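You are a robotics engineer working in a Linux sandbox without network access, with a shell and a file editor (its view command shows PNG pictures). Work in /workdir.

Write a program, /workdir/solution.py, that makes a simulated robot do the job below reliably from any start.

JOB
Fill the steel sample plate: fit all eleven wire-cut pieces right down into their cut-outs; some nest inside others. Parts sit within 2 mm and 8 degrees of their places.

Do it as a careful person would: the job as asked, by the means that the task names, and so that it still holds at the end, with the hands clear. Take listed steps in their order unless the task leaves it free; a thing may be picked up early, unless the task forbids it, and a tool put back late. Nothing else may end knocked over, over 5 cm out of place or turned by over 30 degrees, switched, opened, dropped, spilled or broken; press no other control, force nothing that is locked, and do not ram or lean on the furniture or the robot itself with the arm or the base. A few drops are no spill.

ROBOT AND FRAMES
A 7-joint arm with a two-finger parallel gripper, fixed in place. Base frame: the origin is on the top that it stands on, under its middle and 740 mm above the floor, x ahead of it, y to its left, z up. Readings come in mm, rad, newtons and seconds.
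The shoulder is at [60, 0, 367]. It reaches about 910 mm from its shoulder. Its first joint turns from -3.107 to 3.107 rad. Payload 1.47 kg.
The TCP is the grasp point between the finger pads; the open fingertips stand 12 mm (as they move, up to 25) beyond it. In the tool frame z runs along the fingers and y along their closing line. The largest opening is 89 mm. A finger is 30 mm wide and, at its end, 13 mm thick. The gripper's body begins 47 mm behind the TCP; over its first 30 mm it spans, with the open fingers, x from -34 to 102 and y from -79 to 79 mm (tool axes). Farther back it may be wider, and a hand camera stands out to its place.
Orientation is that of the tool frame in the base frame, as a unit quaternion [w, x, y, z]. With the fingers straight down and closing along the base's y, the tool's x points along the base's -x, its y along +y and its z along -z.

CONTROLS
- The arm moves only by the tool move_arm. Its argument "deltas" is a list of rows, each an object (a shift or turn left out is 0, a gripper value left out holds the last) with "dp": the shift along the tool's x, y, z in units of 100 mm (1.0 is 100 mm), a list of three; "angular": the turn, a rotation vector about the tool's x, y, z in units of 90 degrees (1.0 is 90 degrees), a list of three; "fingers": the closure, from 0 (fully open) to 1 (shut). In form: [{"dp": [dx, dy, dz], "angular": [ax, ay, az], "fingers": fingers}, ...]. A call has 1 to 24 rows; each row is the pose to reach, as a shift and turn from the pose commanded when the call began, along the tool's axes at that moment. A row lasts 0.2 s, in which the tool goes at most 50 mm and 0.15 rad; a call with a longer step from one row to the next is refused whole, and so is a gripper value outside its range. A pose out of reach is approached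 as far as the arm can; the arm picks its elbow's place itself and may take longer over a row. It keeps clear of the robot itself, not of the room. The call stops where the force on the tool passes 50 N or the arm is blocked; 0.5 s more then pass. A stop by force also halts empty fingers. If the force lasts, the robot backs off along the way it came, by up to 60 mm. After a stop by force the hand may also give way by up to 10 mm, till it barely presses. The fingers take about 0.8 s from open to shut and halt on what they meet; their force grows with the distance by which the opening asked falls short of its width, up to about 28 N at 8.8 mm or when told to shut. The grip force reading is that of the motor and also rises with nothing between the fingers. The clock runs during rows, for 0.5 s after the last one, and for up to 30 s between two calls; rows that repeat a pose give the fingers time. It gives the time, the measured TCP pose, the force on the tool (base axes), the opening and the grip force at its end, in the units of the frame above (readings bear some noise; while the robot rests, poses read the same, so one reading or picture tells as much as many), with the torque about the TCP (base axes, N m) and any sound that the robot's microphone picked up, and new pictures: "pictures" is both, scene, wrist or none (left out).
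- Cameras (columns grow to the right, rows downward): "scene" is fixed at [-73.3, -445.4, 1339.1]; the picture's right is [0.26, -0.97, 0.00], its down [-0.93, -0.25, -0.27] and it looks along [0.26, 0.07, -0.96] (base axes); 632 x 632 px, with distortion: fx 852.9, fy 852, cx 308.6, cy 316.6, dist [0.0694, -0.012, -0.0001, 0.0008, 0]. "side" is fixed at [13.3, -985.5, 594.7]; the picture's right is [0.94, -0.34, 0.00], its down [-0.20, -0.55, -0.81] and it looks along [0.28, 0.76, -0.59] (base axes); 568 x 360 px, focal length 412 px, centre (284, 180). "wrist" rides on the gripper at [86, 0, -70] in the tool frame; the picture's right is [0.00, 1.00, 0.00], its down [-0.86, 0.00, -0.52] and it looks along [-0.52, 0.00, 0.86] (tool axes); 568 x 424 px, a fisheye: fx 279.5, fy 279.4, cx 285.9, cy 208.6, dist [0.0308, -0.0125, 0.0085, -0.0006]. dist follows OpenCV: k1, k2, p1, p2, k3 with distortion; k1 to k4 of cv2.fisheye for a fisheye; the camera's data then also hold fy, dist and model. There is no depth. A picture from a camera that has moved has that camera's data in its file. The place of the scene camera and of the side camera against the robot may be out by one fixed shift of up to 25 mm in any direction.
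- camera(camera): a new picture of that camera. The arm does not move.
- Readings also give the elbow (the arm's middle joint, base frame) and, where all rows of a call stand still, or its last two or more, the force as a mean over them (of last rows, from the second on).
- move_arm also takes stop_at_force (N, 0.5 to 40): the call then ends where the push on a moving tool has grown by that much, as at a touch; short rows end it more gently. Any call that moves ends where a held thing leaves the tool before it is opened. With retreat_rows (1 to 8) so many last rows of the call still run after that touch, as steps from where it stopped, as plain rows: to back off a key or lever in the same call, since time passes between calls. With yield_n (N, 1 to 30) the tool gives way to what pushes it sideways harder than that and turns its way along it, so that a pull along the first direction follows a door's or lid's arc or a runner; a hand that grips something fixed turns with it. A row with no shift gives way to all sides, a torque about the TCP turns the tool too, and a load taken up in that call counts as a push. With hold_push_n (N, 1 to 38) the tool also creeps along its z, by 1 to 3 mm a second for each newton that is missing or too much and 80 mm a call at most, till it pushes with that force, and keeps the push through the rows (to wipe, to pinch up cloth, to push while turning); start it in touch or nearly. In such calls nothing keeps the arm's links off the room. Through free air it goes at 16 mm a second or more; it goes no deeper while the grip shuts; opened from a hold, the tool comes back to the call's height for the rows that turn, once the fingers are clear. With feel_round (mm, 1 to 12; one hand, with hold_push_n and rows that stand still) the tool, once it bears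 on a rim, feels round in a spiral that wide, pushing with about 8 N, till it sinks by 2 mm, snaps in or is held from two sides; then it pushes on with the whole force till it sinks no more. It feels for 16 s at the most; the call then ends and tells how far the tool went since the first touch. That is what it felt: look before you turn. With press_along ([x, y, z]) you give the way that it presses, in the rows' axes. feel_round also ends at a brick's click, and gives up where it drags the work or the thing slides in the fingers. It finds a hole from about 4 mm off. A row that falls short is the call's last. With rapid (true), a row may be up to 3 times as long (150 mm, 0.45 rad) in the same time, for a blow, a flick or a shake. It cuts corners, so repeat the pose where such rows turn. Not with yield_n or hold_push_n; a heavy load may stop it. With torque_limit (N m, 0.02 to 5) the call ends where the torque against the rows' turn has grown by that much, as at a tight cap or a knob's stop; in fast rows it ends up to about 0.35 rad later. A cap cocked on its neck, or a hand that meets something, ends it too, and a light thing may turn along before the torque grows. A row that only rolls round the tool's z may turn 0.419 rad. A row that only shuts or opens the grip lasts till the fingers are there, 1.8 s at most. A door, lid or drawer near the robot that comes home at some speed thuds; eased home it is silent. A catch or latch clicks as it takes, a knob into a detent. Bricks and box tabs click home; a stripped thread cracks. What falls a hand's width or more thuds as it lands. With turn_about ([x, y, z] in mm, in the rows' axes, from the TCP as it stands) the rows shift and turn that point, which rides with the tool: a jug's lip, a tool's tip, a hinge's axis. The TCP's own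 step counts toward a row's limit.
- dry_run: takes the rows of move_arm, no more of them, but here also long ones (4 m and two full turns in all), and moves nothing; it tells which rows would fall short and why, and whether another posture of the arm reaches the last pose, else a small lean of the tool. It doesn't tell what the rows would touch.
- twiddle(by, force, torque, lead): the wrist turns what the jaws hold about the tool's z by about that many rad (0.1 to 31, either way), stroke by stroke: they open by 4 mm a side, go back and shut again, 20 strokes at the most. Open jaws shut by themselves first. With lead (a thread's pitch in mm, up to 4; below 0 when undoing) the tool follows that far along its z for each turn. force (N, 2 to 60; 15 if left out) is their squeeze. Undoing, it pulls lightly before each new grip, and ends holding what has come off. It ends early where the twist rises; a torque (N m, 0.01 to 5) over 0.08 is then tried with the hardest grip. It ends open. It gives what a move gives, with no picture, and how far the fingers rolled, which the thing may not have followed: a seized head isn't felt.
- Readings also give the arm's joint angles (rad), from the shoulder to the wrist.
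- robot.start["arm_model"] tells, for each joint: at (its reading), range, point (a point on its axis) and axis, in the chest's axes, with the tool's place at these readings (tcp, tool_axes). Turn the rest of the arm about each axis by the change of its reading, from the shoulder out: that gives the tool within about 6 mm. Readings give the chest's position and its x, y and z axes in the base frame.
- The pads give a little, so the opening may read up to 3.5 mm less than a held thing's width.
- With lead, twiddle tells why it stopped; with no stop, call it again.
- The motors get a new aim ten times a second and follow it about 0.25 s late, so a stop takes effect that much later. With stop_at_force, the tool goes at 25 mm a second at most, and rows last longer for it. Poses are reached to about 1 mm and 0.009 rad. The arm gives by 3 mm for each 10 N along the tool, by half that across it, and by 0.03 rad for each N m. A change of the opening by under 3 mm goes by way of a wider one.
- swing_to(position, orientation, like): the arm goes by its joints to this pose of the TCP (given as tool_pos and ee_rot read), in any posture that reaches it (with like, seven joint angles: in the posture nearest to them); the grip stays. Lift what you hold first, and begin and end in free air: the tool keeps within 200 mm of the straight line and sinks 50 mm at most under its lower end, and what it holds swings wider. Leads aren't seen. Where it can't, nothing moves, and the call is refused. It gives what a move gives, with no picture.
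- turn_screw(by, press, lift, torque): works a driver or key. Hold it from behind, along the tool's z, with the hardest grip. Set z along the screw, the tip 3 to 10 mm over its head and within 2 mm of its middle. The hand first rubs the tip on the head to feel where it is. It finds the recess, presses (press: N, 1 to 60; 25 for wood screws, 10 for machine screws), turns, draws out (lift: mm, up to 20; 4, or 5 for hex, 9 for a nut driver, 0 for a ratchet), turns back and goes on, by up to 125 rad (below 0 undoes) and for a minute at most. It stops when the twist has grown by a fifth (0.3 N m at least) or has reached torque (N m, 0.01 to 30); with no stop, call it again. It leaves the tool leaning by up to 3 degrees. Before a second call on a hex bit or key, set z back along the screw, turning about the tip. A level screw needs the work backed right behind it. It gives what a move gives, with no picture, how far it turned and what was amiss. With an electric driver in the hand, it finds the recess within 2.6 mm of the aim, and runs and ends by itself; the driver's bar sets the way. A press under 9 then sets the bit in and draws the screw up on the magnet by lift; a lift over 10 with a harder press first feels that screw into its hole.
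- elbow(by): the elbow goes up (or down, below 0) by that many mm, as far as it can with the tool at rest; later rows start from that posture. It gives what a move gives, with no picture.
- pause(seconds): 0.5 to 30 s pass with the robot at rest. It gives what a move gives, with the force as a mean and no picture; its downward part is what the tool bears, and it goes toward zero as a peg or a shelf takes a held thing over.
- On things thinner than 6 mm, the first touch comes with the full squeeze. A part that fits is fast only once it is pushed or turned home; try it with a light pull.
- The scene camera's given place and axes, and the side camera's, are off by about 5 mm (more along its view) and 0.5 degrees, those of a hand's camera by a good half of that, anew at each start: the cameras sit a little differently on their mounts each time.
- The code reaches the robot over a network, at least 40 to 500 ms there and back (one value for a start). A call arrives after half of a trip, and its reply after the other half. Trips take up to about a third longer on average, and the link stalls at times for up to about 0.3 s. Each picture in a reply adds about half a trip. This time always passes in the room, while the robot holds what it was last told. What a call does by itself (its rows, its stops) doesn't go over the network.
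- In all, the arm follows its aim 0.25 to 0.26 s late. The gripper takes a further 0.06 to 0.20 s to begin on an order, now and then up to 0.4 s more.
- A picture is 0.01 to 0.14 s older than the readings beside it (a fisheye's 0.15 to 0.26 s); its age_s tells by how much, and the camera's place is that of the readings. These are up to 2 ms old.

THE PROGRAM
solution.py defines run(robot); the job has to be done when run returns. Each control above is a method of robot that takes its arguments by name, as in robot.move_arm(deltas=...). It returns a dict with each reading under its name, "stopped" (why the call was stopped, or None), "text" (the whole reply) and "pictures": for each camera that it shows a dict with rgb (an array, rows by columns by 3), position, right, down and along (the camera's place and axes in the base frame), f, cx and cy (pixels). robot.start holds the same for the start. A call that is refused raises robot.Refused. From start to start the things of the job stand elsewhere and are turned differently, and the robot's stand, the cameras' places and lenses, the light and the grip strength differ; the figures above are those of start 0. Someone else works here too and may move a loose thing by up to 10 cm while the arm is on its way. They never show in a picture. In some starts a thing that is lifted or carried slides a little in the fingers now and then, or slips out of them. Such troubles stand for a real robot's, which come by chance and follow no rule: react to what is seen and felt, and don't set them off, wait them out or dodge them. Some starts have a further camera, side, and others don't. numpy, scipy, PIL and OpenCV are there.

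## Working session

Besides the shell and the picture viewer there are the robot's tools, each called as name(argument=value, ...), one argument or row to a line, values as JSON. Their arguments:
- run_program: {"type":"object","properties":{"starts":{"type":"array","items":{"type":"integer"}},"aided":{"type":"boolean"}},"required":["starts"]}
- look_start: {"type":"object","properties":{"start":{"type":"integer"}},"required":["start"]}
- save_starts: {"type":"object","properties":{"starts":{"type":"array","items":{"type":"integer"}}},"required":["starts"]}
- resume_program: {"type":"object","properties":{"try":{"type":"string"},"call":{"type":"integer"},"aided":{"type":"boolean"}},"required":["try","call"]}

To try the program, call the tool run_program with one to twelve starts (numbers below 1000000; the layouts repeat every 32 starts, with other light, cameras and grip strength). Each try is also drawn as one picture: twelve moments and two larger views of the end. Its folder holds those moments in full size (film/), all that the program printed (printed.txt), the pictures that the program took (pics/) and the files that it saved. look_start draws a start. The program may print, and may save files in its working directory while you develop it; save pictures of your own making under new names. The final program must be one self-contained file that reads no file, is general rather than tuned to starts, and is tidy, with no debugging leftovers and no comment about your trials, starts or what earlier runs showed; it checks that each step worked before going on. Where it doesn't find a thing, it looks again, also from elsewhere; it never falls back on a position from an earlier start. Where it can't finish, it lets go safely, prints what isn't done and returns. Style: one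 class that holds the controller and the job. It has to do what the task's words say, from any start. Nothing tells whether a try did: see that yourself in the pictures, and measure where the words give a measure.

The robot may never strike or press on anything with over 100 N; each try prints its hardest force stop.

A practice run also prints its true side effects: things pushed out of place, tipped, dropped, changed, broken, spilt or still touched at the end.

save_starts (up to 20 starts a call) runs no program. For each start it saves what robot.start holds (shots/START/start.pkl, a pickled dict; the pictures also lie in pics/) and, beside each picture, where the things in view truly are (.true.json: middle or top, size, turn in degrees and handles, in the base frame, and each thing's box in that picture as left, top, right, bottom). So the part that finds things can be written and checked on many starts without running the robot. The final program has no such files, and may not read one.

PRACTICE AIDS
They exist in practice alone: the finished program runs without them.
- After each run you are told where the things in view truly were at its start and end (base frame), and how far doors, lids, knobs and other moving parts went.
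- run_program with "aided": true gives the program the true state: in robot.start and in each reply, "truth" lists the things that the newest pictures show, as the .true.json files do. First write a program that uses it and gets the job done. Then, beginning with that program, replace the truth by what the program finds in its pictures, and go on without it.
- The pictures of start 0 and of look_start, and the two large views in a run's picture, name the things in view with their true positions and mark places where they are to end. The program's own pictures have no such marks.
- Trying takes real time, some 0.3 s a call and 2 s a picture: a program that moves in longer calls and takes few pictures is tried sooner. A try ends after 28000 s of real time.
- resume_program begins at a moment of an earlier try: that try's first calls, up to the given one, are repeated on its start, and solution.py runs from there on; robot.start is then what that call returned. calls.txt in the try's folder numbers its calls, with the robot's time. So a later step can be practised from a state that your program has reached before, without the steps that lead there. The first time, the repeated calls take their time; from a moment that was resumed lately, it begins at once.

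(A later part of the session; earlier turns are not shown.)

```bash
cd /workdir && sed -n 420,700p src/50_ctrl.py
```

```text
        tools = piece @ grasps.poses
        allowed = ((grasps.merit[step] > -np.inf) & (tools[:, 2, 2] < -0.5) & (np.abs(tools[:, 2, 1]) < 0.53)
                   & (tip_height(tools, grasps.width) > lowest(piece, prism_of(name).corners) + 0.4))
        failures = sum(np.linalg.norm((tools - failed)[:, :3] * (50, 50, 50, 1), axis=(1, 2)) < 25
                       for failed in self.failed)
        allowed &= failures < 2
        merit = grasps.merit[step] + 3 * tools[:, 2, 2] ** 2 - 0.1 * roll_of(tools) ** 2 - 2 * failures
        for k in np.flatnonzero(allowed)[np.argsort(-merit[allowed])]:
            attitudes.setdefault(tuple(np.round(tools[k, :3, :2].ravel(), 2)), []).append(k)
        for members in attitudes.values():
            if not self.reaches(tools[members[0]], grasps.width[members[0]]):
                continue
            best = (-np.inf,)
            for play, k in product(APPROACH_PLAYS, members):
                if merit[k] + 0.3 * play + 2 > best[0] + 0.5:
                    gap = self.room(tools[k], grasps.width[k], play, points)
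                    if gap > 1.2:
                        best = max(best, (merit[k] + 0.3 * play + 0.5 * min(gap, 4), k, play))
            if best[0] > -np.inf:
                yield best

    def best_move(self, name, step, goals_for, points):
        """The best grasp and goal for a step, of the goals that goals_for offers for each grasp, or None."""
        piece, grasps, options = self.poses[name], grasps_of(name), []
        for score, k, play in self.grips(name, piece, step, points):
            grasp, width, ranked = grasps.poses[k], grasps.width[k], []
            for number, goal in enumerate(goals_for(grasp)):
                if step == "stand":
                    goal = shifted(goal, UP * max(0, BOARD_Z + 2 - tip_height(goal @ grasp, width)))
                tool = goal @ grasp
                gap = self.room(tool, width, RELEASE_PLAY, points) if tool[2, 2] < -0.5 else 0
                if gap > 1:
                    cost = (0.5 * abs(roll_of(tool) - roll_of(piece @ grasp)) + 0.1 * roll_of(tool) ** 2
                            + 0.02 * number + (8 * tilt_of(goal) if step == "stand" else 0))
                    ranked.append(Record(name=name, step=step, grasp=grasp, width=width, play=play, goal=goal,
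                                         score=score + 0.5 * min(gap, 5) - cost))
            ranked.sort(key=lambda option: -option.score)
            options += islice((option for option in ranked if self.reaches(option.goal @ grasp, width)), 1)
            if len(options) == 8:
                break
        return max(options, key=lambda option: option.score, default=None)

    def plan(self, name, to_seat=True):
        """The next step with a piece, or None.

        It goes into its seat if a grasp allows it, else upright onto the board, else it is
        laid down where, and on a side from which, it can be stood up.
        """
        piece, points, fold = self.poses[name], self.obstacles(name), min(KIT[name][2], 12)
        spots = self.free_spots(name, points)

        def seats(_):
            return [self.seat(name) @ make_pose(turn=(0, 0, 2 * np.pi * k / fold)) for k in range(fold)]

        def uprights(grasp):
            pitch = np.arctan2(grasp[2, 0], -grasp[2, 2])
            return [resting(name, hand_down(UP, 0, held) @ inverse(grasp), spot, heading)
                    for held in {pitch, np.clip(pitch, *PITCH_RANGE)} for spot in spots
                    for heading in (0, 0.8, -0.8, 1.6, -1.6, 2.3, -2.3)]

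        def laid(side, headings):
            return [resting(name, side, spot, heading - np.arctan2(side[1, 2], side[0, 2]))
                    for spot in spots for heading in headings]

        plan = to_seat and self.best_move(name, "seat", seats, points)
        plan = plan or self.best_move(name, "stand", uprights, points)
        if not plan and tilt_of(piece) > 0.7:
            for side in [piece] + list(sides_of(name) if fold == 1 else ()):
                goals = [] if plan else [goal for goal in laid(side, (1.57, -1.57))
                                         if any(self.grips(name, goal, "stand", points))]
                plan = plan or goals and self.best_move(name, "lay", lambda _: goals, points)
            goals = [goal for goal in laid(piece, (0, 1.57, -1.57, 3.14)) if pose_gap(name, goal, piece) > 10]
            plan = plan or self.best_move(name, "lay", lambda _: goals, points)
        return plan

    # ------------------------------------------------------------ handling

    def pick(self, plan):
        name, opening = plan.name, plan.width + plan.play
        piece = self.poses[name]
        self.set_opening(opening)
        self.travel(backed_off(piece @ plan.grasp, self.load()))
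        fit = fit_pose(prism_of(name), piece, [self.look()], (6, 4, 3, 2), FLAT if tilt_of(piece) < 0.02 else SLIDING,
                       self.others(name, piece[:3, 3]))
        if fit.quality < 0.5 or pose_gap(name, fit.pose, piece) > 4:
            raise RuntimeError("it doesn't show where it was")
        self.poses[name] = fit.pose
        tool = fit.pose @ plan.grasp
        self.move(backed_off(tool, self.load()))
        if not self.move(tool, step=4, stop_at_force=6) and self.tool()[2, 3] > tool[2, 3] + 3:
            raise RuntimeError("the fingers met something on their way down")
        self.set_opening(0)
        if not -4 < self.reading["width"] - plan.width < 2:
            self.set_opening(opening)
            raise RuntimeError("the fingers didn't close to its width")
        miss = inverse(tool) @ self.tool()
        grasp = plan.grasp @ make_pose(miss[:3, 3] * (1, 0, 1), turn_of(miss) * (0, 1, 0))
        self.held = Record(name=name, width=plan.width, grasp=grasp, origin=fit.pose)
        self.back_off()

    def sense_grasp(self, view):
        """See how the held piece sits between the pads: about as gripped, or slid toward their tips, or elsewhere."""
        local = Record(**{**vars(view), "pose": inverse(view.hand) @ view.pose})
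        prism, piece = prism_of(self.held.name), inverse(self.held.grasp)
        fit = fit_pose(prism, piece, [local], (4, 3, 2, 2), SLIDING)
        if abs(fit.pose[0, 3] - piece[0, 3]) > 1:
            fit.quality -= 0.2
        for stiffness in (SAGGING, PINCHED):
            slid = max((fit_pose(prism, shifted(piece, UP * down), [local], (5, 3, 2, 2), stiffness)
                        for down in (0, 3, 6)), key=lambda found: found.support)
            if slid.quality > fit.quality + 0.15:
                fit = slid
        if fit.quality < 0.45:
            raise RuntimeError("it doesn't sit in the fingers as it was gripped")
        self.held.grasp = inverse(fit.pose)

    def let_go(self):
        self.held = None
        self.set_opening(self.reading["width"] + RELEASE_PLAY)
        self.back_off()

    def set_down(self, goal):
        """Lower the held piece until something bears it, and leave it there."""
        tool = goal @ self.held.grasp
        self.travel(backed_off(tool, self.load()))
        if self.move(shifted(tool, 5 * UP), step=4, stop_at_force=5):
            self.move(shifted(tool, -3 * UP), step=1.2, stop_at_force=4)
        self.let_go()

    def insert(self, name, seat):
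        """Bring the held piece over its cut-out, line it up by sight, and feel it down to the floor."""
        host, on_plate = KIT[name][4], inverse(self.plate) @ seat
        depth = POCKET_DEPTH if host == "plate" else KIT[host][1]
        self.travel(backed_off(seat @ self.held.grasp, self.load()))
        for twist, radius in ((0, 2), (0, 3), (0.035, 3), (-0.035, 3)):
            self.move(shifted(self.plate @ on_plate @ self.held.grasp, (depth + 8) * UP), step=4, stop_at_force=6)
            view = self.look()
            self.sense_grasp(view)
            if not self.refit_plate([view]):
                raise RuntimeError("the plate doesn't show where it was")
            tool = self.plate @ on_plate @ make_pose(turn=(0, 0, twist)) @ self.held.grasp
            self.move(shifted(tool, (depth + 3) * UP), step=3)
            self.move(shifted(tool, -3 * UP), step=1.5, stop_at_force=8)
            if self.tool()[2, 3] > tool[2, 3] + 1:
                self.press()
            if self.tool()[2, 3] > tool[2, 3] + 3:
                self.press(feel_round=radius)
            if self.tool()[2, 3] < tool[2, 3] + 3:
                self.let_go()
                views = [self.look()]
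                self.refit_plate(views)
                self.check_seat(name, views)
                return
        raise RuntimeError("it didn't go into its cut-out")

    def carry_out(self, plan):
        """Take a planned step; the piece counts as found again only once it has been seen."""
        tool = self.poses[plan.name] @ plan.grasp
        try:
            self.pick(plan)
            if plan.step == "seat":
                self.insert(plan.name, plan.goal)
            else:
                self.set_down(plan.goal)
        except self.troubles:
            self.failed.append(tool)
            raise
        finally:
            self.astray |= {plan.name} - self.seated

    def recover(self):
        """After a failed step: put back what the hand holds, get clear and open the fingers."""
        for last_try in (False, False, True):
            try:
                if self.held and last_try:
                    self.move(shifted(self.aim, UP * (TABLE_Z - lowest(self.aim, self.load()))), 4, stop_at_force=5)
                    self.let_go()
                self.back_off()
                if self.held:
                    self.set_down(self.held.origin)
                self.move(raised(self.aim), opening=FULL_OPENING)
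                return
            except self.troubles as trouble:
                print(f"while getting clear: {trouble}")

    def make_room(self, name):
        """Move the nearest loose neighbour of a piece away; returns whether there was one."""
        for gap, other in sorted((np.linalg.norm(self.poses[other][:3, 3] - self.poses[name][:3, 3]), other)
                                 for other in set(KIT) - self.astray - self.seated - {name}):
            plan = gap < 80 and self.plan(other, to_seat=False)
            if plan:
                self.carry_out(plan)
                self.seek(other)
                return True
        return False

    def work_on(self, name):
        """Take steps with a piece until it is seated, or there is none that could be taken."""
        failures = 0
        for _ in range(14):
            try:
                if failures == 3:
                    failures = 0
                    self.take_stock()
                if name in self.astray:
                    self.seek(name)
                if name in self.astray:
                    return print(f"{name}: it wasn't found")
                if name in self.seated:
                    return None
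                if tilt_of(self.poses[name]) > 0.02:
                    self.inspect(name)
                plan = self.plan(name)
                if plan:
                    self.carry_out(plan)
                elif not self.make_room(name):
                    return print(f"{name}: no room to grip it")
            except self.troubles as trouble:
                print(f"{name}: {trouble}")
                failures += 1
                self.astray.add(name)
                self.recover()

    def fill(self):
        try:
            self.calibrate()
            self.take_stock()
            for _ in range(3):
                for name in KIT:
                    if name not in self.seated and self.is_due(name):
                        self.work_on(name)
                views = self.look_round_plate(self.plate)
                self.refit_plate(views)
                for name in KIT:
                    if name in self.seated and not self.check_seat(name, views):
                        print(f"{name}: it no longer shows right down in its cut-out")
                if len(self.seated) == len(KIT):
                    break
        except self.troubles as trouble:
            print(trouble)
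        self.recover()
        if len(self.seated) < len(KIT):
            print("not in their cut-outs:", ", ".join(name for name in KIT if name not in self.seated))


def run(robot):
    PlateFiller(robot).fill()
```

```bash
cd /workdir && cat src/10_geom.py src/20_fit.py
```

```text
"""Fill the steel sample plate with its eleven wire-cut pieces.

Every piece is a chamfered prism of known outline.  The hand camera is
calibrated on the plate, and poses are found by fitting the prisms' edges to
several pictures at once.  Lengths are in mm and angles in rad; a pose is a
4 x 4 matrix in the base frame unless its name says otherwise.
"""
from functools import lru_cache
from itertools import islice, product
from types import SimpleNamespace as Record

import cv2
import numpy as np
from scipy import ndimage, sparse
from scipy.spatial.transform import Rotation

# ---------------------------------------------------------------- the kit

CHAMFER = 0.8
CLEARANCE = 0.3
TABLE_Z, BOARD_Z, FLOOR_Z, PLATE_Z = 0.0, 10.0, 18.0, 28.0
POCKET_DEPTH = PLATE_Z - FLOOR_Z
BOARD_HALF = np.array([300.0, 150.0])
PLATE_HALF = np.array([107.5, 65.0])
BOARD_ON_PLATE = (0.0, 55.0)            # where the board's middle is first sought


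def repeated(corners, fold):
    """Outline of (radius, degrees) corners, repeated fold times round the axis."""
    polar = np.array([(r, np.radians(a + 360 * k / fold)) for k in range(fold) for r, a in corners])
    return polar[:, :1] * np.c_[np.cos(polar[:, 1]), np.sin(polar[:, 1])]


def mirrored(half):
    """Outline from its right half, given from the bottom to the top."""
    half = np.array(half, float)
    return np.r_[half, half[::-1] * (-1, 1)]


# name: outline, height, rotational symmetry, material, host, place on the host
KIT = {
    "gear": (repeated([(20.4, -12.6), (26.5, -5.5), (26.5, 5.5), (20.4, 12.6)], 8),
             22, 8, "brass", "plate", (-68, 26)),
    "lobed cam": (repeated([(23.45 + 4.2 * np.cos(np.radians(3 * a)), a + 90) for a in range(0, 120, 15)], 3),
                  22, 3, "blue", "plate", (0, 24)),
    "square block": (mirrored([(17, -23), (23, -17), (23, 17), (17, 23)]),
                     22, 4, "red", "plate", (68, 26)),
    "star": (repeated([(17.5, 85), (17.5, 95), (9.3, 126)], 5),
             22, 5, "copper", "plate", (-75, -36)),
    "tee piece": (mirrored([(6, -14), (6, 5), (15, 5), (15, 15)]),
                  22, 1, "black", "plate", (-25, -36)),
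    "fir tree root": (mirrored([(4, -16), (8, -10), (5, -7), (11, -1), (8, 2), (14, 8), (14, 16)]),
                      22, 1, "steel", "plate", (25, -36)),
    "flatted disc": (repeated([(14, a) for a in np.linspace(-35, 215, 17)], 1),
                     22, 1, "brass", "plate", (75, -38)),
    "octagon sleeve": (repeated([(14.5, 22.5)], 8), 32, 8, "steel", "gear", (0, 0)),
    "hexagon": (repeated([(12, 30)], 6), 32, 6, "brass", "lobed cam", (0, 0)),
    "cross": (mirrored([(4.5, -13.5), (4.5, -4.5), (13.5, -4.5), (13.5, 4.5), (4.5, 4.5), (4.5, 13.5)]),
              32, 4, "steel", "square block", (0, 0)),
    "round pin": (repeated([(7, 0)], 24), 42, 24, "copper", "octagon sleeve", (0, 0)),
}

# ---------------------------------------------------------------- the robot

SHOULDER = np.array([60.0, 0.0, 367.0])
CAMERA_AT = (86.3, 0.0, -70.55)
CAMERA_AXES = ((0, -0.856, -0.517), (1, 0, 0), (0, -0.517, 0.856))
FULL_OPENING = 88.7
ARM_GIVE = np.array([0.15, 0.15, 0.3])      # mm per N
FINGER_REACH = ((0, 13, 26, 44, 62, 75, 89), (24.6, 25.2, 24.9, 23.3, 19.9, 16.6, 12.3))
UP = np.array([0.0, 0.0, 1.0])

# ---------------------------------------------------------------- poses


def make_pose(position=(0, 0, 0), turn=(0, 0, 0)):
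    """Pose from a position and a rotation vector or matrix."""
    turn = np.array(turn, float)
    pose = np.eye(4)
    pose[:3, :3] = Rotation.from_rotvec(turn).as_matrix() if turn.ndim == 1 else turn
    pose[:3, 3] = position
    return pose


def inverse(pose):
    return make_pose(-pose[:3, :3].T @ pose[:3, 3], pose[:3, :3].T)


def apply(pose, points):
    return np.asarray(points, float) @ pose[:3, :3].T + pose[:3, 3]


def shifted(pose, shift):
    return make_pose(shift) @ pose


def turn_of(pose):
    return Rotation.from_matrix(pose[:3, :3]).as_rotvec()


def yaw_of(pose):
    """Heading of a pose's x axis, taken from its y axis so that pitch leaves it alone."""
    sign = np.where(pose[..., 2, 2] >= 0, 1, -1)
    return np.arctan2(-sign * pose[..., 0, 1], sign * pose[..., 1, 1])


def tilt_of(pose):
    return np.arccos(min(1.0, abs(pose[2, 2])))


def wrap(angle):
    return (angle + np.pi) % (2 * np.pi) - np.pi


def unit(v):
    return v / np.maximum(np.linalg.norm(v, axis=-1, keepdims=True), 1e-9)


def dot(a, b):
    return (a * b).sum(-1)


def with_z(xy, z):
    xy = np.asarray(xy, float)
    return np.concatenate([xy, np.zeros_like(xy[..., :1]) + z], -1)


def hand_down(position, yaw, pitch=0.0):
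    """Tool pose with the fingers down, the camera's side at yaw, and pitch lifting that side."""
    return make_pose(position, (0, 0, yaw)) @ make_pose(turn=(np.pi, 0, 0)) @ make_pose(turn=(0, pitch, 0))


# ---------------------------------------------------------------- prisms


def wall_normals(loop):
    along = unit(np.roll(loop, -1, 0) - loop)
    return np.c_[along[:, 1], -along[:, 0]]


def grown(loop, by):
    after = wall_normals(loop)
    before = np.roll(after, 1, 0)
    return loop + by * (before + after) / (1 + dot(before, after))[:, None]


def make_prism(loops, height, spacing, chamfer=CHAMFER):
    """A prism about its middle, with sample points on all its edges.

    A sample has the normals of the two faces that meet there and a point on
    the boundary of each; the two points differ where a chamfer lies between.
    """
    first, second, along, normal1, normal2, convex, sharp = ([] for _ in range(7))

    def add(*values):
        for store, value in zip((first, second, along, normal1, normal2, convex, sharp), values):
            store.append(value)

    for loop in loops:
        normals = with_z(wall_normals(loop), 0)
        corners = with_z(loop, 0)
        for a, b, normal, before in zip(corners, np.roll(corners, -1, 0), normals, np.roll(normals, 1, 0)):
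            length = np.linalg.norm(b - a)
            count = max(1, round(length / spacing))
            for k in range(count):
                point = a + (b - a) * (k + 0.75) / (count + 0.5)
                for end in (UP, -UP):
                    add(point - chamfer * normal + end * height / 2, point + end * (height / 2 - chamfer),
                        (b - a) / length, end, normal, True, True)
            count = max(1, int(height / spacing / 1.5))
            for k in range(count):
                point = a + UP * height * ((k + 1) / (count + 1) - 0.5)
                add(point, point, UP, before, normal, np.cross(before, normal)[2] > 0, before @ normal < 0.85)
    starts = np.concatenate(loops)
    corners = np.r_[with_z(loops[0], height / 2), with_z(loops[0], -height / 2)]
    return Record(
        loops=loops, height=height, corners=corners, radius=np.linalg.norm(corners, axis=1).max(),
        starts=starts, spans=np.concatenate([np.roll(loop, -1, 0) for loop in loops]) - starts,
        first=np.array(first), second=np.array(second), along=np.array(along), normal1=np.array(normal1),
        normal2=np.array(normal2), convex=np.array(convex), sharp=np.array(sharp))


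def cut_outs(host):
    return [(grown(outline, CLEARANCE) + at)[::-1] for outline, _, _, _, owner, at in KIT.values() if owner == host]


def behind_walls(prism, points, eye):
    """Which points (prism frame) a wall of the prism hides from the eye."""
    ray = (eye - points)[:, None]
    gap = prism.starts - points[:, None, :2]
    spans = prism.spans
    det = ray[..., 0] * spans[:, 1] - ray[..., 1] * spans[:, 0] + 1e-12
    on_ray = (gap[..., 0] * spans[:, 1] - gap[..., 1] * spans[:, 0]) / det
    on_wall = (gap[..., 0] * ray[..., 1] - gap[..., 1] * ray[..., 0]) / det
    z = points[:, None, 2] + on_ray * ray[..., 2]
    return ((on_ray > 0) & (on_ray < 1) & (on_wall >= 0) & (on_wall <= 1)
            & (np.abs(z) < prism.height / 2 - CHAMFER / 2)).any(1)


def inside(prism, points):
    """Which points (prism frame) lie in the prism's metal."""
    gap = points[:, None, :2] - prism.starts
    share = gap[..., 1] / (prism.spans[:, 1] + 1e-9)
    crossings = ((share >= 0) & (share < 1) & (share * prism.spans[:, 0] > gap[..., 0])).sum(1)
    return (crossings % 2 == 1) & (np.abs(points[:, 2]) < prism.height / 2)


def visible_edges(prism, eye):
    """Which edge samples an eye (prism frame) sees."""
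    middle = (prism.first + prism.second) / 2
    sight = unit(eye - middle)
    facing1, facing2 = dot(sight, prism.normal1), dot(sight, prism.normal2)
    both = (facing1 > 0) & (facing2 > 0) & prism.sharp
    outline = ((facing1 > 0) != (facing2 > 0)) & prism.convex
    # The far edge of a face seen at a grazing angle can't be told from its near edge.
    seen = both | (outline & ((np.maximum(facing1, facing2) > 0.12) | ~prism.sharp))
    outside = middle + 0.6 * unit(prism.normal1 + prism.normal2)
    seen[seen] = ~behind_walls(prism, outside[seen], eye)
    return seen


# ---------------------------------------------------------------- cameras


def project(view, points):
    local = apply(inverse(view.pose), points)
    across = np.maximum(np.hypot(local[..., 0], local[..., 1]), 1e-9)
    k = view.dist
    if view.fisheye:
        angle = np.arctan2(across, local[..., 2])
        sq = np.minimum(angle, 1.4) ** 2
        radius = angle * (1 + sq * (k[0] + sq * (k[1] + sq * (k[2] + sq * k[3]))))
    else:
        slope = across / np.maximum(local[..., 2], 1e-3)
        sq = np.minimum(slope, 1.0) ** 2
        radius = slope * (1 + sq * (k[0] + sq * k[1]))
    return view.centre + view.focal * local[..., :2] * (radius / across)[..., None]


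def sample(image, pixels, mode=cv2.INTER_LINEAR):
    """Values of an image at an array of pixel positions; zero outside it."""
    flat = np.clip(pixels, -1e4, 1e4).reshape(-1, 2).astype(np.float32)
    rows = np.pad(flat, ((0, 256 - len(flat) % 256), (0, 0))).reshape(-1, 256, 2)
    values = cv2.remap(image, rows, None, mode)
    return values.reshape((-1,) + image.shape[2:])[:len(flat)].reshape(pixels.shape[:-1] + image.shape[2:])


def finger_reach(opening):
    return np.interp(opening, *FINGER_REACH)


def hand_boxes(opening):
    """The hand as boxes (low corner, high corner) in the tool frame; the fingers come first."""
    half, tip = opening / 2, finger_reach(opening)
    left = [((-15, half, tip - 22), (15, half + 13, tip)),
            ((-15, half, tip - 42), (15, half + 20, tip - 22)),
            ((-15, max(half - 8, 0), -100), (15, half + 40, tip - 42))]
    right = [((a[0], -b[1], a[2]), (b[0], -a[1], b[2])) for a, b in left]
    rest = [((-36, -52, -150), (36, 52, -47)), ((-64, -20, -130), (-34, 20, -72)),
            ((68, -20, -108), (108, 20, -58)), ((-45, -45, -240), (45, 45, -150))]
    return np.array([box for pair in zip(left, right) for box in pair] + rest, float)


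def box_points(low, high, step):
    """Points on the surface of a box."""
    axes = [np.linspace(a, b, int(np.ceil((b - a) / step)) + 1) for a, b in zip(low, high)]
    grid = np.stack(np.meshgrid(*axes), -1).reshape(-1, 3)
    return grid[((grid == low) | (grid == high)).any(1)]


def make_view(picture, mount=np.eye(4), opening=None):
    """A picture with its camera model; the hand camera's also masks the hand itself."""
    axes = Rotation.from_matrix(np.c_[picture["right"], picture["down"], picture["along"]])
    given = make_pose(picture["position"], axes.as_matrix())
    rgb = np.asarray(picture["rgb"], np.float32)
    view = Record(rgb=rgb, given=given, pose=given @ mount, hand=None, maps={},
                  focal=np.array([picture["f"], picture.get("fy", picture["f"])]),
                  centre=np.array([picture["cx"], picture["cy"]]),
                  dist=picture.get("dist", np.zeros(4)), fisheye=picture.get("model") == "fisheye",
                  valid=np.zeros(rgb.shape[:2], np.uint8))
    view.valid[3:-3, 3:-3] = 1
    if opening is not None:
        view.hand = given @ inverse(make_pose(CAMERA_AT, Rotation.from_matrix(CAMERA_AXES).as_matrix()))
        rows, columns = np.indices(view.valid.shape)
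        view.valid[np.hypot(columns - view.centre[0], rows - view.centre[1]) > 1.03 * view.focal[0]] = 0
        for low, high in hand_boxes(opening)[:7]:
            outline = project(view, apply(view.hand, box_points(low, high, 20)))
            cv2.fillConvexPoly(view.valid, cv2.convexHull(np.round(outline).astype(np.int32)), 0)
        view.valid = cv2.erode(view.valid, np.ones((3, 3), np.uint8))
    return view


# ---------------------------------------------------------------- edge fitting

EDGE_BLUR = 0.8             # px
PROFILE_STEP = 0.25         # px

# Stiffness of a pose in a fit, for its three shifts and three turns.
FREE = (0, 0, 0, 0, 0, 0)
FLAT = (0, 0, 1e6, 1e12, 1e12, 0)
SLIDING = (0, 0, 1e6, 1e12, 1e12, 1e12)
SAGGING = (1e6, 0, 0, 1e12, 0, 1e12)
PINCHED = (0, 0, 0, 1e12, 0, 1e12)


def edge_evidence(view, prism, pose, reach, others=()):
    """Scan the picture across each visible edge sample of a prism.

    Returns the samples' places, the pixel shift per mm that they move, and for
    shifts of up to reach pixels how well an edge (a double one at a chamfer) fits.
    """
    eye = apply(inverse(pose), view.pose[:3, 3])
    seen = visible_edges(prism, eye)
    first, second = prism.first[seen], prism.second[seen]
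    normal1, normal2 = prism.normal1[seen], prism.normal2[seen]
    sight = eye - first
    hidden = dot(sight, normal1 + normal2) < 0
    second = np.where((hidden & (dot(sight, normal1) > 0))[:, None], first, second)
    first = np.where(hidden[:, None], second, first)
    points = apply(pose, (first + second) / 2)
    pixels = project(view, points)
    slopes = np.stack([project(view, points + 0.1 * axis) - pixels for axis in np.eye(3)], -1) / 0.1
    along = np.einsum("nij,nj->ni", slopes, prism.along[seen] @ pose[:3, :3].T)
    across = unit(np.c_[along[:, 1], -along[:, 0]])
    keep = np.linalg.norm(along, axis=1) > 0.3 * np.linalg.norm(slopes, axis=(1, 2)) / np.sqrt(2)
    for side in (-1, 0, 1):
        keep &= sample(view.valid, pixels + 2.5 * side * across, cv2.INTER_NEAREST) > 0
    for other, other_pose in others:
        into = inverse(other_pose)
        keep &= ~behind_walls(other, apply(into, points), apply(into, view.pose[:3, 3]))
    if not keep.any():
        return None
    points, pixels, along, across = points[keep], pixels[keep], along[keep], across[keep]
    gain = np.einsum("ni,nij->nj", across, slopes[keep])
    half_band = np.abs(dot(gain, (second - first)[keep] @ pose[:3, :3].T)) / 2

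    steps, margin = int(reach / PROFILE_STEP), 20
    offsets = np.arange(-steps - margin, steps + margin + 1) * PROFILE_STEP
    line = pixels[:, None] + offsets[:, None] * across[:, None]
    profile = sum(sample(view.rgb, line + 0.5 * k * along[:, None], cv2.INTER_CUBIC) for k in (-1, 0, 1)) / 3
    level = ndimage.uniform_filter1d(profile.mean(2), 25, axis=1) + 25
    slope = ndimage.gaussian_filter1d(profile, EDGE_BLUR / PROFILE_STEP, axis=1, order=1) / PROFILE_STEP
    slope *= (sample(view.valid, line, cv2.INTER_NEAREST) / level)[..., None]
    rows, columns = np.indices(level.shape)
    band = np.round(half_band / PROFILE_STEP).astype(int)[:, None]
    a, b = (slope[rows, np.clip(columns + s * band, 0, len(offsets) - 1)] for s in (-1, 1))
    overlap = np.minimum(np.exp(-(half_band[:, None] / EDGE_BLUR) ** 2), 0.8)
    explained = (dot(a, a) + dot(b, b) - 2 * overlap * dot(a, b)) / (1 - overlap ** 2)
    peak = ndimage.maximum_filter1d(explained, 25, axis=1) + 1e-9
    fit = peak / (peak + 0.04 ** 2) * np.exp(6 * (explained / peak - 1))
    inside = slice(margin, -margin)
    return Record(points=points, gain=gain, offsets=offsets[inside], fit=fit[:, inside], view=view)


def fit_pose(prism, pose, views, reaches, stiffness=FREE, others=(), mount=None):
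    """Draw a prism's pose onto the edges in the views, in rounds of shrinking reach (px).

    stiffness holds the shifts and turns (base axes) back; where a mount is given,
    the hand camera's mount is fitted too.  The quality is the share of edges found.
    """
    count = 6 if mount is None else 12
    hold = np.r_[np.array(stiffness, float) + (0.02, 0.02, 0.02, 5, 5, 5), (0.1,) * 3, (2e3,) * 3][:count]
    result = Record(pose=pose, mount=mount, quality=0.0, support=-np.inf)
    for reach in reaches:
        found = [e for e in (edge_evidence(v, prism, pose, reach, others) for v in views) if e]
        if not found:
            break
        blocks = []
        for e in found:
            block = [e.gain, np.cross(e.points - pose[:3, 3], e.gain)]
            if mount is not None:
                axes, eye = e.view.pose[:3, :3], e.view.pose[:3, 3]
                block += [-e.gain @ axes, -np.cross(e.points - eye, e.gain) @ axes]
            blocks.append(np.hstack(block))
        jacobian, offsets = np.concatenate(blocks), found[0].offsets
        fit = np.concatenate([e.fit for e in found])
        step = np.zeros(count)
        for spread in np.geomspace(reach / 2, max(reach / 5, 0.5), 5):
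            gap = offsets - (jacobian @ step)[:, None]
            near = np.exp(-0.5 * (gap / spread) ** 2)
            mass = dot(near, fit)
            weight = mass / (mass + 0.03 * near.sum(1) + 1e-9)
            pull = dot(near * fit, gap) / (mass + 1e-9)
            normal = jacobian.T @ (jacobian * weight[:, None]) + np.diag(hold)
            step += 1.3 * np.linalg.solve(normal, jacobian.T @ (weight * pull) - hold * step)
        pose = make_pose(pose[:3, 3] + step[:3], make_pose(turn=step[3:6])[:3, :3] @ pose[:3, :3])
        if mount is not None:
            mount = mount @ make_pose(step[6:9], step[9:])
            for view in views:
                view.pose = view.given @ mount
        hits = np.where(np.abs(offsets - (jacobian @ step)[:, None]) < 0.6, fit, 0).max(1)
        result = Record(pose=pose, mount=mount, quality=hits.sum() / max(len(hits), 15),
                        support=hits.sum() - 0.4 * len(hits))
    return result
```

```bash
cd /workdir && cat src/30_find.py src/40_plan.py; cat dev/trace.py
```

```text
# ---------------------------------------------------------------- searching

PLATE_OUTLINE = mirrored([(102.5, -65), (107.5, -60), (107.5, 60), (102.5, 65)])
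PLATE = make_prism([grown(PLATE_OUTLINE, CHAMFER / 2)] + cut_outs("plate"), POCKET_DEPTH, 4)
BOARD = make_prism([mirrored([BOARD_HALF * (1, -1), BOARD_HALF])], BOARD_Z - TABLE_Z, 10, 0.0)


def ground_grid(low, high, step):
    """Points (x, y) of a map with rows along y and columns along x."""
    return np.stack(np.meshgrid(*(np.arange(a, b + step / 2, step) for a, b in zip(low, high))), -1)


def find_plate(view, step=2.5):
    """Best match of the plate's hole pattern in a picture: its pose and the correlation."""
    grid = ground_grid((-300, -850), (900, 850), step)
    pixels = project(view, with_z(grid, PLATE_Z))
    grey = np.log(ndimage.gaussian_filter(view.rgb.mean(2), 0.6) + 15)
    ortho = np.where(sample(view.valid, pixels, cv2.INTER_NEAREST) > 0, sample(grey, pixels), grey.mean())
    ortho = np.float32(ortho - ndimage.gaussian_filter(ortho, 15 / step))
    ortho[::2] += 0.02          # no stretch of the map may be quite blank, or its correlation is undefined
    half = int(135 / step)
    best = (0.0, None)
    for yaw in np.radians(np.arange(0, 360, 3)):
        drawing = np.zeros((2 * half + 1,) * 2, np.uint8)
        turn = make_pose(turn=(0, 0, yaw))[:2, :2]
        loops = [np.int32(16 * (loop @ turn.T / step + half)) for loop in PLATE.loops]
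        drawing = np.float32(cv2.fillPoly(drawing, loops, 255, cv2.LINE_AA, 4))
        drawing = ndimage.gaussian_filter(drawing, 0.7) - ndimage.gaussian_filter(drawing, 15 / step)
        _, score, _, (column, row) = cv2.minMaxLoc(cv2.matchTemplate(ortho, drawing, cv2.TM_CCOEFF_NORMED))
        if score > best[0]:
            best = (score, make_pose((*grid[row + half, column + half], PLATE_Z - POCKET_DEPTH / 2), (0, 0, yaw)))
    return best[1], best[0]


# Hues as (log red/green, log green/blue).
HUES = {"brass": (0.13, 0.64), "copper": (0.42, 0.39), "red": (1.08, 0.32), "blue": (-0.56, -0.6),
        "steel": (0.0, 0.0), "black": (0.0, -0.08)}
DIRECTIONS = 12             # of edges in a picture


def material_map(view, material):
    """For each pixel, how far it has the material's hue and stands out from its surroundings."""
    if material not in view.maps:
        level = np.log(cv2.GaussianBlur(view.rgb, (0, 0), 0.8) + 5)
        hue = level[..., :2] - level[..., 1:]
        likeness = np.exp(-0.5 * ((hue - HUES[material]) ** 2).sum(2) / 0.16 ** 2)
        if material in ("steel", "black"):
            small = cv2.medianBlur(np.uint8(view.rgb[::2, ::2]), 41)
            contrast = level - np.log(np.float32(cv2.resize(small, level.shape[1::-1])) + 5)
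            lighter = contrast.mean(2)
            likeness *= np.clip(np.maximum(lighter / 0.3, (contrast[..., 0] - contrast[..., 1]) / 0.12)
                                if material == "steel" else -lighter / 0.4, 0, 1)
        view.maps[material] = np.float32(likeness * view.valid)
    return view.maps[material]


def find_spots(name, views, grid, floors, hidden):
    """Places on a grid round which the views agree on a piece's material, the clearest first."""
    outline, height, _, material = KIT[name][:4]
    points = np.stack([with_z(grid, floors[..., None] + z) for z in (4, height - 12, height - 2)])
    total, weights = 0.0, 0.3
    for view in views:
        clear = view.valid.copy()
        for corners in hidden:
            cv2.fillConvexPoly(clear, cv2.convexHull(np.int32(project(view, corners))), 0)
        pixels, sight = project(view, points), view.pose[:3, 3] - points
        distance = np.linalg.norm(sight, axis=-1)
        weight = sample(clear, pixels, cv2.INTER_NEAREST) * (sight[..., 2] / distance) ** 3 * (250 / distance) ** 2
        total = total + weight * sample(material_map(view, material), pixels)
        weights = weights + weight
    step = np.linalg.norm(grid[0, 1] - grid[0, 0])
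    reach = np.linalg.norm(outline, axis=1).mean() / step
    disc = np.clip(reach + 1 - np.linalg.norm(ground_grid((-12, -12), (12, 12), 1), axis=2), 0, 1)
    share = np.max([cv2.filter2D(layer, -1, disc / disc.sum()) for layer in total / weights], 0)
    share = ndimage.gaussian_filter(share, 1.0)
    peaks = (share == ndimage.maximum_filter(share, int(25 / step))) & (share > 0.1)
    return with_z(grid, floors[..., None] + 10)[peaks][np.argsort(-share[peaks])]


def best_views(views, point, count):
    """The views that show a point largest and most from above."""
    def merit(view):
        around = project(view, point + 12 * np.r_[np.eye(3), -np.eye(3)])
        sight = view.pose[:3, 3] - point
        return sample(view.valid, around, cv2.INTER_NEAREST).mean() ** 2 * sight[2] / (sight @ sight)
    ranked = sorted(((merit(view), k) for k, view in enumerate(views)), reverse=True)[:count]
    return [views[k] for value, k in ranked if value > 0.3 * ranked[0][0]]


def edge_patch(view, middle, half):
    """Strength of edges of each direction in the square of pixels round the middle."""
    pixels = middle + ground_grid((-half, -half), (half, half), 1)
    level = np.log(cv2.GaussianBlur(sample(view.rgb, pixels), (0, 0), 0.7) + 25)
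    dy, dx = np.gradient(level, axis=(0, 1))
    energy = dot(dx, dx) + dot(dy, dy) + 1e-9
    strength = energy / (energy + 0.05 ** 2) * ndimage.minimum_filter(sample(view.valid, pixels, cv2.INTER_NEAREST), 5)
    layers = []
    for angle in np.arange(DIRECTIONS) * np.pi / DIRECTIONS:
        across = dx * np.cos(angle) + dy * np.sin(angle)
        layers.append(cv2.GaussianBlur(np.float32(strength * (dot(across, across) / energy) ** 6), (0, 0), 1.3))
    layers = np.array(layers)
    return layers - 0.8 * layers.mean(0)


@lru_cache(maxsize=None)
def prism_of(name, spacing=2.5):
    outline, height = KIT[name][:2]
    return make_prism([outline] + cut_outs(name), height, spacing)


@lru_cache(maxsize=None)
def coarse_model(name):
    """A sparse prism, directions all round it, and the edge samples that each direction sees."""
    prism = prism_of(name, 5.0)
    k = np.arange(300) + 0.5
    z, angle = 1 - k / 150, k * np.pi * (3 - np.sqrt(5))
    directions = np.c_[np.sqrt(1 - z * z) * np.cos(angle), np.sqrt(1 - z * z) * np.sin(angle), z]
    return prism, directions, np.array([visible_edges(prism, 200 * direction) for direction in directions])


@lru_cache(maxsize=None)
def orientations(name, upright):
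    """Rotation matrices that cover a piece's upright poses, or all its others."""
    prism, fold = prism_of(name), KIT[name][2]
    step = 3.2 / prism.radius if upright else 4.2 / prism.radius
    spins = np.linspace(0, 2 * np.pi / fold, int(np.ceil(2 * np.pi / fold / step)), endpoint=False)
    tilts = [0.0] if upright else np.linspace(0, np.pi / 2, int(np.pi / 2 / step) + 2)[1:]
    angles = []
    for tilt in tilts:
        span = np.pi if tilt > 1.57 else 2 * np.pi
        for heading in np.linspace(0, span, int(span * np.sin(tilt) / step) + 1, endpoint=False):
            angles += [(heading, tilt, spin) for spin in spins]
    return Rotation.from_euler("ZYZ", angles).as_matrix()


def guess_poses(name, spot, views, floors, upright, count):
    """The few poses near a spot, resting at one of the floors' heights, whose edges match the views best."""
    prism, directions, seen = coarse_model(name)
    turns = orientations(name, upright)
    lifts = (turns[:, 2] @ prism.corners.T).max(1) if upright else -(turns[:, 2] @ prism.corners.T).min(1)
    middles = with_z(np.tile(spot[:2], (len(turns), 1)), lifts[:, None] + floors[0])
    shifts = np.concatenate([with_z(ground_grid((-9, -9), (9, 9), 2.25).reshape(-1, 2), floor - floors[0])
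                             for floor in floors])
    scores = np.zeros((len(turns), len(shifts)), np.float32)
    for view in views:
        base = middles.mean(0)
        middle = np.round(project(view, base))
        moves = np.int32(np.round(project(view, base + shifts) - project(view, base)))
        margin = np.abs(moves).max()
        inner = int(1.15 * view.focal[0] * (prism.radius + 8) / np.linalg.norm(view.pose[:3, 3] - base))
        size = 2 * (inner + margin) + 1
        patch = edge_patch(view, middle, inner + margin).ravel() - 0.1
        sights = np.einsum("nij,ni->nj", turns, unit(view.pose[:3, 3] - middles))
        which, samples = np.nonzero(seen[np.argmax(sights @ directions.T, 1)])
        points = middles[which] + np.einsum("nij,nj->ni", turns[which], (prism.first + prism.second)[samples] / 2)
        pixels = project(view, points)
        along = project(view, points + np.einsum("nij,nj->ni", turns[which], prism.along[samples])) - pixels
        layer = np.int32(np.round(np.arctan2(along[:, 0], -along[:, 1]) * DIRECTIONS / np.pi)) % DIRECTIONS
        column, row = (np.clip(np.int32(np.round(pixels - middle)), -inner, inner) + inner + margin).T
        index = (layer * size + row) * size + column
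        weight = np.float32(np.linalg.norm(along, axis=1) * sample(view.valid, pixels, cv2.INTER_NEAREST))
        votes = sparse.csr_matrix((weight, (which, index)), (len(turns), len(patch)))
        used = np.unique(index)
        scores += votes[:, used] @ patch[used[:, None] + moves[:, 1] * size + moves[:, 0]]
    best, poses = scores.max(1), []
    for k in np.argsort(-best)[:60 * count]:
        pose = make_pose(middles[k] + shifts[scores[k].argmax()], turns[k])
        if len(poses) < count and all(pose_gap(name, pose, other) > 5 for other in poses):
            poses.append(pose)
    return poses


def pose_gap(name, first, second):
    """How far a piece's corners lie, on average, from the nearest of its corners in another pose."""
    corners = prism_of(name).corners
    return np.linalg.norm(apply(first, corners)[:, None] - apply(second, corners), axis=2).min(1).mean()


# ---------------------------------------------------------------- room for the hand

CLEAR_Z = 64.0              # above every piece
SWING_Z = 150.0
SURVEY_X = (-300, -150, 0, 150, 300)
STAND = (make_pose((2.5, 42, 85)), np.array([135, 170, 15]))    # the slab that carries the arm
GRIP_DEPTH = 8.5            # of the fingertips on a piece that goes straight into its cut-out
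PAD_HALF = 15.0
APPROACH_PLAYS, RELEASE_PLAY = (8, 4), 4     # opening beyond a piece's width
PITCH_RANGE = np.radians((-32, 55))         # of the hand close over a surface


@lru_cache(maxsize=None)
def hand_cloud(opening):
    return np.concatenate([box_points(low, high, 8 if k < 2 else 20)
                           for k, (low, high) in enumerate(hand_boxes(opening))])


def box_distance(points, pose, half):
    """Distance of points from a box; below zero inside it."""
    beyond = np.abs(apply(inverse(pose), points)) - half
    return np.linalg.norm(np.maximum(beyond, 0), axis=-1) + np.minimum(beyond.max(-1), 0)


def stand_gap(poses, points):
    return min(box_distance(apply(pose, points), *STAND).min() for pose in poses)


def bearing_of(point):
    return np.arctan2(point[..., 1] - SHOULDER[1], point[..., 0] - SHOULDER[0])


def reach_of(point):
    return np.linalg.norm(point[..., :2] - SHOULDER[:2], axis=-1)


def raised(pose):
    """The pose moved up and out to where a swing may begin or end."""
    outward = unit(pose[:2, 3] - SHOULDER[:2]) * max(0, 260 - reach_of(pose[:3, 3]))
    return shifted(pose, (*outward, max(0, SWING_Z - pose[2, 3])))


def backed_off(tool, points):
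    """The pose drawn back, upward along its pads, until points that ride with it are above every piece."""
    way = unit(UP - tool[2, 1] * tool[:3, 1])
    return shifted(tool, way * max(25, (CLEAR_Z - lowest(tool, points)) / way[2]))


def roll_of(tool):
    """About what the last joint reads at a pose."""
    return wrap(bearing_of(tool[..., :3, 3]) - yaw_of(tool))


def viewing_pose(target, distance, yaw, slant):
    """Tool pose that shows the target in the free part of the hand camera's picture."""
    line = np.radians(21)
    pose = hand_down((0, 0, 0), yaw, line - slant)
    return shifted(pose, target - apply(pose, CAMERA_AT + distance * np.array([-np.sin(line), 0, np.cos(line)])))


def route(start, end, step=40.0, berth=240.0):
    """Rows from start to end: straight, but bent round the arm's foot and never past the last joint's stops."""
    share = np.linspace(0, 1, 120)[:, None]
    line = start[:3, 3] + share * (end[:3, 3] - start[:3, 3])
    reach, length = reach_of(line), np.linalg.norm(line[-1] - line[0])
    least = np.minimum(berth, np.minimum(reach[0] + length * share[:, 0], reach[-1] + length * (1 - share[:, 0])))
    line[:, :2] = SHOULDER[:2] + unit(line[:, :2] - SHOULDER[:2]) * np.maximum(reach, least)[:, None]
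    first, last = (np.r_[roll_of(pose), turn_of(inverse(hand_down(UP, yaw_of(pose))) @ pose)] for pose in (start, end))
    poses = [hand_down(point, bearing_of(point) - turns[0]) @ make_pose(turn=turns[1:])
             for point, turns in zip(line, first + share * (last - first))]
    rows = [start]
    for pose, following in zip(poses, poses[1:]):
        change = inverse(rows[-1]) @ following
        if np.linalg.norm(change[:3, 3]) > step or np.linalg.norm(turn_of(change)) > 0.14:
            rows.append(pose)
    return rows[1:] + [end]


def hand_gap(tool, opening, points):
    """Least distance of points from the hand, up to 10 mm."""
    boxes = hand_boxes(opening)
    local = apply(inverse(tool), points)
    local = local[((local > boxes.min((0, 1)) - 10) & (local < boxes.max((0, 1)) + 10)).all(1)]
    beyond = np.abs(local[:, None] - boxes.mean(1)) - (boxes[:, 1] - boxes[:, 0]) / 2
    return (np.linalg.norm(np.maximum(beyond, 0), axis=2) + np.minimum(beyond.max(2), 0)).min(initial=10.0)


def lowest(poses, points):
    """Height of the lowest of the points, for one pose or a stack of them."""
    return (poses[..., 2, :3] @ points.T).min(-1) + poses[..., 2, 3]


def tip_height(tools, widths):
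    """Height of the fingertips' lowest corner, for a pose and an opening or for stacks of them."""
    return (tools[..., 2, 3] + tools[..., 2, 2] * finger_reach(widths)
            - np.abs(tools[..., 2, 0]) * PAD_HALF - np.abs(tools[..., 2, 1]) * (widths / 2 + 13))


def lever(first, second):
    """Arm with which two opposed stretches of contact keep a piece from twisting."""
    return np.minimum(first[1] - second[0], second[1] - first[0])


def pinches(outline, height):
    """Ways for flat pads to hold a piece: a frame with y across the pads, the width, and each pad's contacts (x, z)."""
    ends = np.roll(outline, -1, 0)
    dense = np.concatenate([np.linspace(a, b, int(np.linalg.norm(b - a) / 2) + 2) for a, b in zip(outline, ends)])
    hull = outline[cv2.convexHull(np.float32(outline), returnPoints=False)[:, 0]]
    sides = np.roll(hull, -1, 0) - hull
    flats = np.arctan2(sides[:, 1], sides[:, 0])
    levels = np.linspace(1 - height / 2, height / 2 - 1, 12)
    taken = []
    for heading in np.r_[flats, flats + np.pi, np.radians(np.arange(0, 360, 10))]:
        along, across = (dense @ hand_down(UP, heading)[:2, :2]).T
        contacts = [along[across > across.max() - 0.1], along[across < across.min() + 0.1]]
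        if (all(abs(wrap(heading - other)) > 0.07 for other in taken)
                and lever(*((c.min(), c.max()) for c in contacts)) > -0.2 * np.ptp(across)):
            taken.append(heading)
            middle = (max(c.min() for c in contacts) + min(c.max() for c in contacts)) / 2
            frame = hand_down((0, 0, 0), heading) @ make_pose((middle, (across.min() + across.max()) / 2, 0))
            yield frame, np.ptp(across), [np.reshape(np.meshgrid(c - middle, levels), (2, -1)) for c in contacts]
    for heading in (0, np.pi):
        for roll in (np.pi / 2, -np.pi / 2):
            frame = make_pose(turn=(0, 0, heading)) @ make_pose(turn=(roll, 0, 0))
            yield frame, height, [(0.9 * dense @ frame[:2, [0, 2]]).T] * 2


@lru_cache(maxsize=None)
def grasps_of(name):
    """Tool poses in a piece's frame, and how well each serves for each kind of step."""
    outline, height = KIT[name][:2]
    pitch, side, depth = (a.reshape(-1, 1) for a in np.meshgrid(
        np.radians((0, 12, 22, 32, 45, 55, 65, 75, 90, -12, -22, -32, -45, -55, -65, -75, -90)),
        np.arange(-24, 25, 4), np.arange(GRIP_DEPTH - 7.5, height / 2 + 12, 2.5)))
    pitched = np.array([make_pose(turn=(0, p, 0)) @ make_pose((s, 0, d - height / 2))
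                        for p, s, d in np.c_[pitch, side, depth]])
    columns = []
    for frame, width, contacts in pinches(outline, height):
        bites, stretches = [], []
        for x, z in contacts:
            within = np.minimum(PAD_HALF - np.abs(x * np.cos(pitch) - z * np.sin(pitch) - side),
                                depth - height / 2 - x * np.sin(pitch) - z * np.cos(pitch))
            bites.append(within.max(1))
            stretches.append((np.where(within > 1.5, x, 99).min(1), np.where(within > 1.5, x, -99).max(1)))
        bite, arm = np.minimum(*bites), lever(*stretches)
        keep = (bite > 3) & (arm > -0.2 * width)
        merit = (8 - 24 / (np.clip(bite, 0, 10) + 1) + 0.25 * np.minimum(arm, 10)
                 - 0.04 * np.abs(side[:, 0]) - 0.05 * abs(frame[:3, 0] @ frame[:3, 3]))
        # Pads on the walls, square to them and shallow, put a piece in; a round one can't twist to any harm.
        on_walls = abs(frame[2, 1]) < 0.5
        direct = (pitch == 0)[:, 0] & (depth == GRIP_DEPTH)[:, 0] & ((arm > 2.5) | (KIT[name][2] > 12)) & on_walls
        columns.append((frame @ pitched[keep] @ make_pose((0, 0, -finger_reach(width))), np.full(keep.sum(), width),
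                        pitch[keep, 0] if on_walls else np.full(keep.sum(), np.pi), direct[keep], merit[keep]))
    poses, width, pitch, direct, merit = (np.concatenate(column) for column in zip(*columns))
    lean = np.abs(pitch - np.clip(pitch, *PITCH_RANGE))
    overhang = np.maximum(0, 2 - height / 2 - tip_height(poses, width))     # of the fingertips below its foot
    standing = np.where((lean < 0.25) & (overhang < 7), merit - 8 * lean - 0.3 * overhang, -np.inf)
    return Record(poses=poses, width=width,
                  merit={"seat": np.where(direct, merit, -np.inf), "stand": standing, "lay": merit})


def sides_of(name):
    """A piece's attitudes when it lies firmly on a side of its hull."""
    outline = KIT[name][0]
    moments = cv2.moments(np.float32(outline))
    hull = outline[cv2.convexHull(np.float32(outline), returnPoints=False)[:, 0]]
    hull = hull - np.array([moments["m10"], moments["m01"]]) / moments["m00"]
    for a, b in zip(hull, np.roll(hull, -1, 0)):
        along = unit(b - a)
        if a @ along < -3 and b @ along > 3:
            yield make_pose(turn=[(*along, 0), (0, 0, -1), (-along[1], along[0], 0)])


def resting(name, attitude, spot, heading):
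    """A piece's pose on a spot, with an attitude that is turned by heading from the spot's bearing."""
    lie = make_pose(turn=attitude[:3, :3])
    return make_pose(spot - UP * lowest(lie, prism_of(name).corners), (0, 0, bearing_of(spot) + heading)) @ lie




import pickle,time,traceback,builtins
np.set_printoptions(precision=2,suppress=True,linewidth=250)
_run=run
def run(robot):
    out=open('trace.txt','w'); truth={}; S=Record(calls=0,t=0,pics=0,c=None); saved=[]; t0=time.time()
    def log(*a): builtins.print('%d %.0f'%(S.calls,S.t),*a,file=out,flush=True)
    def pr(*a): log('!!',*a); builtins.print('[%d]'%S.calls,*a)
    globals()['print']=pr
    class R:
        start=robot.start; Refused=robot.Refused
        def __getattr__(s,n):
            f=getattr(robot,n)
            def g(**k):
                S.calls+=1; r=f(**k); S.t=r.get('t',S.t)
                if 'truth' in r and n=='camera': truth.update({x['name']:x for x in r['truth']})
                if n=='camera': S.pics+=1
                if n in('move_arm','swing_to') and (r['stopped'] or 'stop_at_force' in k or 'hold_push_n' in k):
                    log('   ',n,{a:b for a,b in k.items() if a not in('deltas','position','orientation','like')},len(k.get('deltas',())),'z',r['tool_pos'][2],'F',r['wrist_force'],'w',r['width'],str(r['stopped'])[:150])
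                return r
            return g
    def tr(n):
        t=truth.get(n); return '' if t is None else 'truth %s yaw %s tilt %s'%(t['centre'],t['yaw'],t['tilt'])
    def ps(P): return '%s yaw %.0f tilt %.1f'%(P[:3,3],np.degrees(yaw_of(P)),np.degrees(np.arccos(np.clip(P[2,2],-1,1))))
    def pack(v): d=dict(vars(v)); d['rgb']=cv2.imencode('.png',d['rgb'].astype(np.uint8))[1]; d['maps']={}; d['valid']=cv2.imencode('.png',d['valid'])[1]; return d
    def keep(tag,c,name,views,**k): saved.append(dict(tag=tag,call=S.calls,name=name,views=[pack(v) for v in views],poses=dict(c.poses),astray=set(c.astray),seated=set(c.seated),plate=c.plate,board=c.board,truth=dict(truth),**k))
    def hook(m,before=None,after=None):
        f=getattr(PlateFiller,m)
        def g(c,*a,**k):
            b=before(c,*a,**k) if before else None
            r=f(c,*a,**k)
            if after: after(c,r,b,*a,**k)
            return r
        setattr(PlateFiller,m,g)
    hook('calibrate',after=lambda c,r,b:log('plate',ps(c.plate),c.mount[:3,3],turn_of(c.mount)*1e3))
    hook('recognise',lambda c,n,v,g:keep('recognise',c,n,v,grid=g[::len(g)-1,::g.shape[1]-1]),lambda c,r,b,n,v,g:log('recognise',n if len(n)<3 else len(n),'astray',c.astray))
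    hook('note',after=lambda c,r,b,n,p:log('  note',n,ps(c.poses[n]),tr(n)))
    hook('seek',lambda c,n:log('seek',n))
    hook('survey',lambda c,m:log('survey',m))
    hook('look_for',lambda c,n,p,r:log('look_for',n,p,r))
    hook('plan',lambda c,n,**k:keep('plan',c,n,[]),lambda c,p,b,n,**k:log('PLAN',n,p and '%s w%.1f play %d pick tilt %.0f roll %.1f -> tilt %.0f roll %.1f goal %s'%(p.step,p.width,p.play,np.degrees(tilt_of(c.poses[n]@p.grasp)),roll_of(c.poses[n]@p.grasp),np.degrees(tilt_of(p.goal@p.grasp)),roll_of(p.goal@p.grasp),ps(p.goal))))
    hook('pick',after=lambda c,r,b,p:log('  picked w',c.reading['width'],'F',c.reading['grasp_force'],ps(c.held.origin)))
    def sb(c,v): keep('sense',c,c.held.name,[v],grasp=c.held.grasp); return inverse(c.held.grasp)
    hook('sense_grasp',sb,lambda c,r,b,v:log('  sensed',inverse(c.held.grasp)[:3,3]-b[:3,3],np.degrees(turn_of(inverse(c.held.grasp)@inverse(b))),'q%.2f'%S.q[0],'q%.2f'%max(S.q[1:4]),'q%.2f'%max(S.q[4:]),'|',ps(v.hand@inverse(c.held.grasp)),tr(c.held.name),'j',c.joints()))
    hook('let_go',lambda c:log('  let go',ps(c.poses[c.held.name]),'F',c.reading['wrist_force']))
    hook('check_seat',lambda c,n,v:keep('seated',c,n,v) if len(v)<4 or n=='gear' else 0,lambda c,r,b,n,v:log('  seated',n,r,'q%.2f s%.0f'%(S.fit.quality,S.fit.support),S.fit.pose[:3,3]-c.seat(n)[:3,3],tr(n)))
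    hook('swing',lambda c,p,j:c.held and log('  swing with load'))
    fp=fit_pose; S.q=[]
    def fit2(prism,pose,views,*a,**k):
        r=fp(prism,pose,views,*a,**k); S.fit=r; S.q=(S.q+[r.quality])[-7:]
        if prism is PLATE and len(views)==1: log('  plate shift',r.pose[:2,3]-pose[:2,3],'q%.2f'%r.quality)
        return r
    globals()['fit_pose']=fit2
    try: _run(R())
    except Exception: pr(traceback.format_exc()[-600:])
    finally:
        log('END real %.0f'%(time.time()-t0),'pics',S.pics); pickle.dump(saved,open('saved.pkl','wb'))
```

```bash
cd /workdir && for d in runs/012_*; do echo "== $d"; grep -E '!!|END' $d/trace.txt | cut -c1-200; done
```

```text
== runs/012_start0
212 349 !! fir tree root: it slipped out of the fingers
302 483 !! flatted disc: it slipped out of the fingers
406 643 !! cross: it doesn't show where it was
487 809 !! round pin: it doesn't sit in the fingers as it was gripped
554 928 END real 1489 pics 91
== runs/012_start11
78 108 !! gear: it slipped out of the fingers
456 648 END real 986 pics 79
== runs/012_start70
218 337 !! tee piece: the fingers didn't close to its width
431 695 END real 1069 pics 75
== runs/012_start71
93 130 !! lobed cam: it doesn't show where it was
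299 434 !! hexagon: it slipped out of the fingers
438 620 END real 963 pics 76
== runs/012_start74
345 537 !! octagon sleeve: it slipped out of the fingers
520 817 END real 1224 pics 90
== runs/012_start77
427 649 END real 999 pics 72
== runs/012_start79
79 122 !! gear: it slipped out of the fingers
205 317 !! tee piece: it doesn't show where it was
429 664 !! cross: it slipped out of the fingers
503 772 END real 1115 pics 87
== runs/012_start80
161 274 !! square block: it slipped out of the fingers
436 699 END real 1066 pics 75
== runs/012_start84
179 337 !! tee piece: it slipped out of the fingers
524 954 END real 1367 pics 92
== runs/012_start86
104 167 !! lobed cam: it doesn't show where it was
449 745 END real 1080 pics 78
== runs/012_start88
376 584 END real 966 pics 62
== runs/012_start95
482 747 END real 1082 pics 82
```

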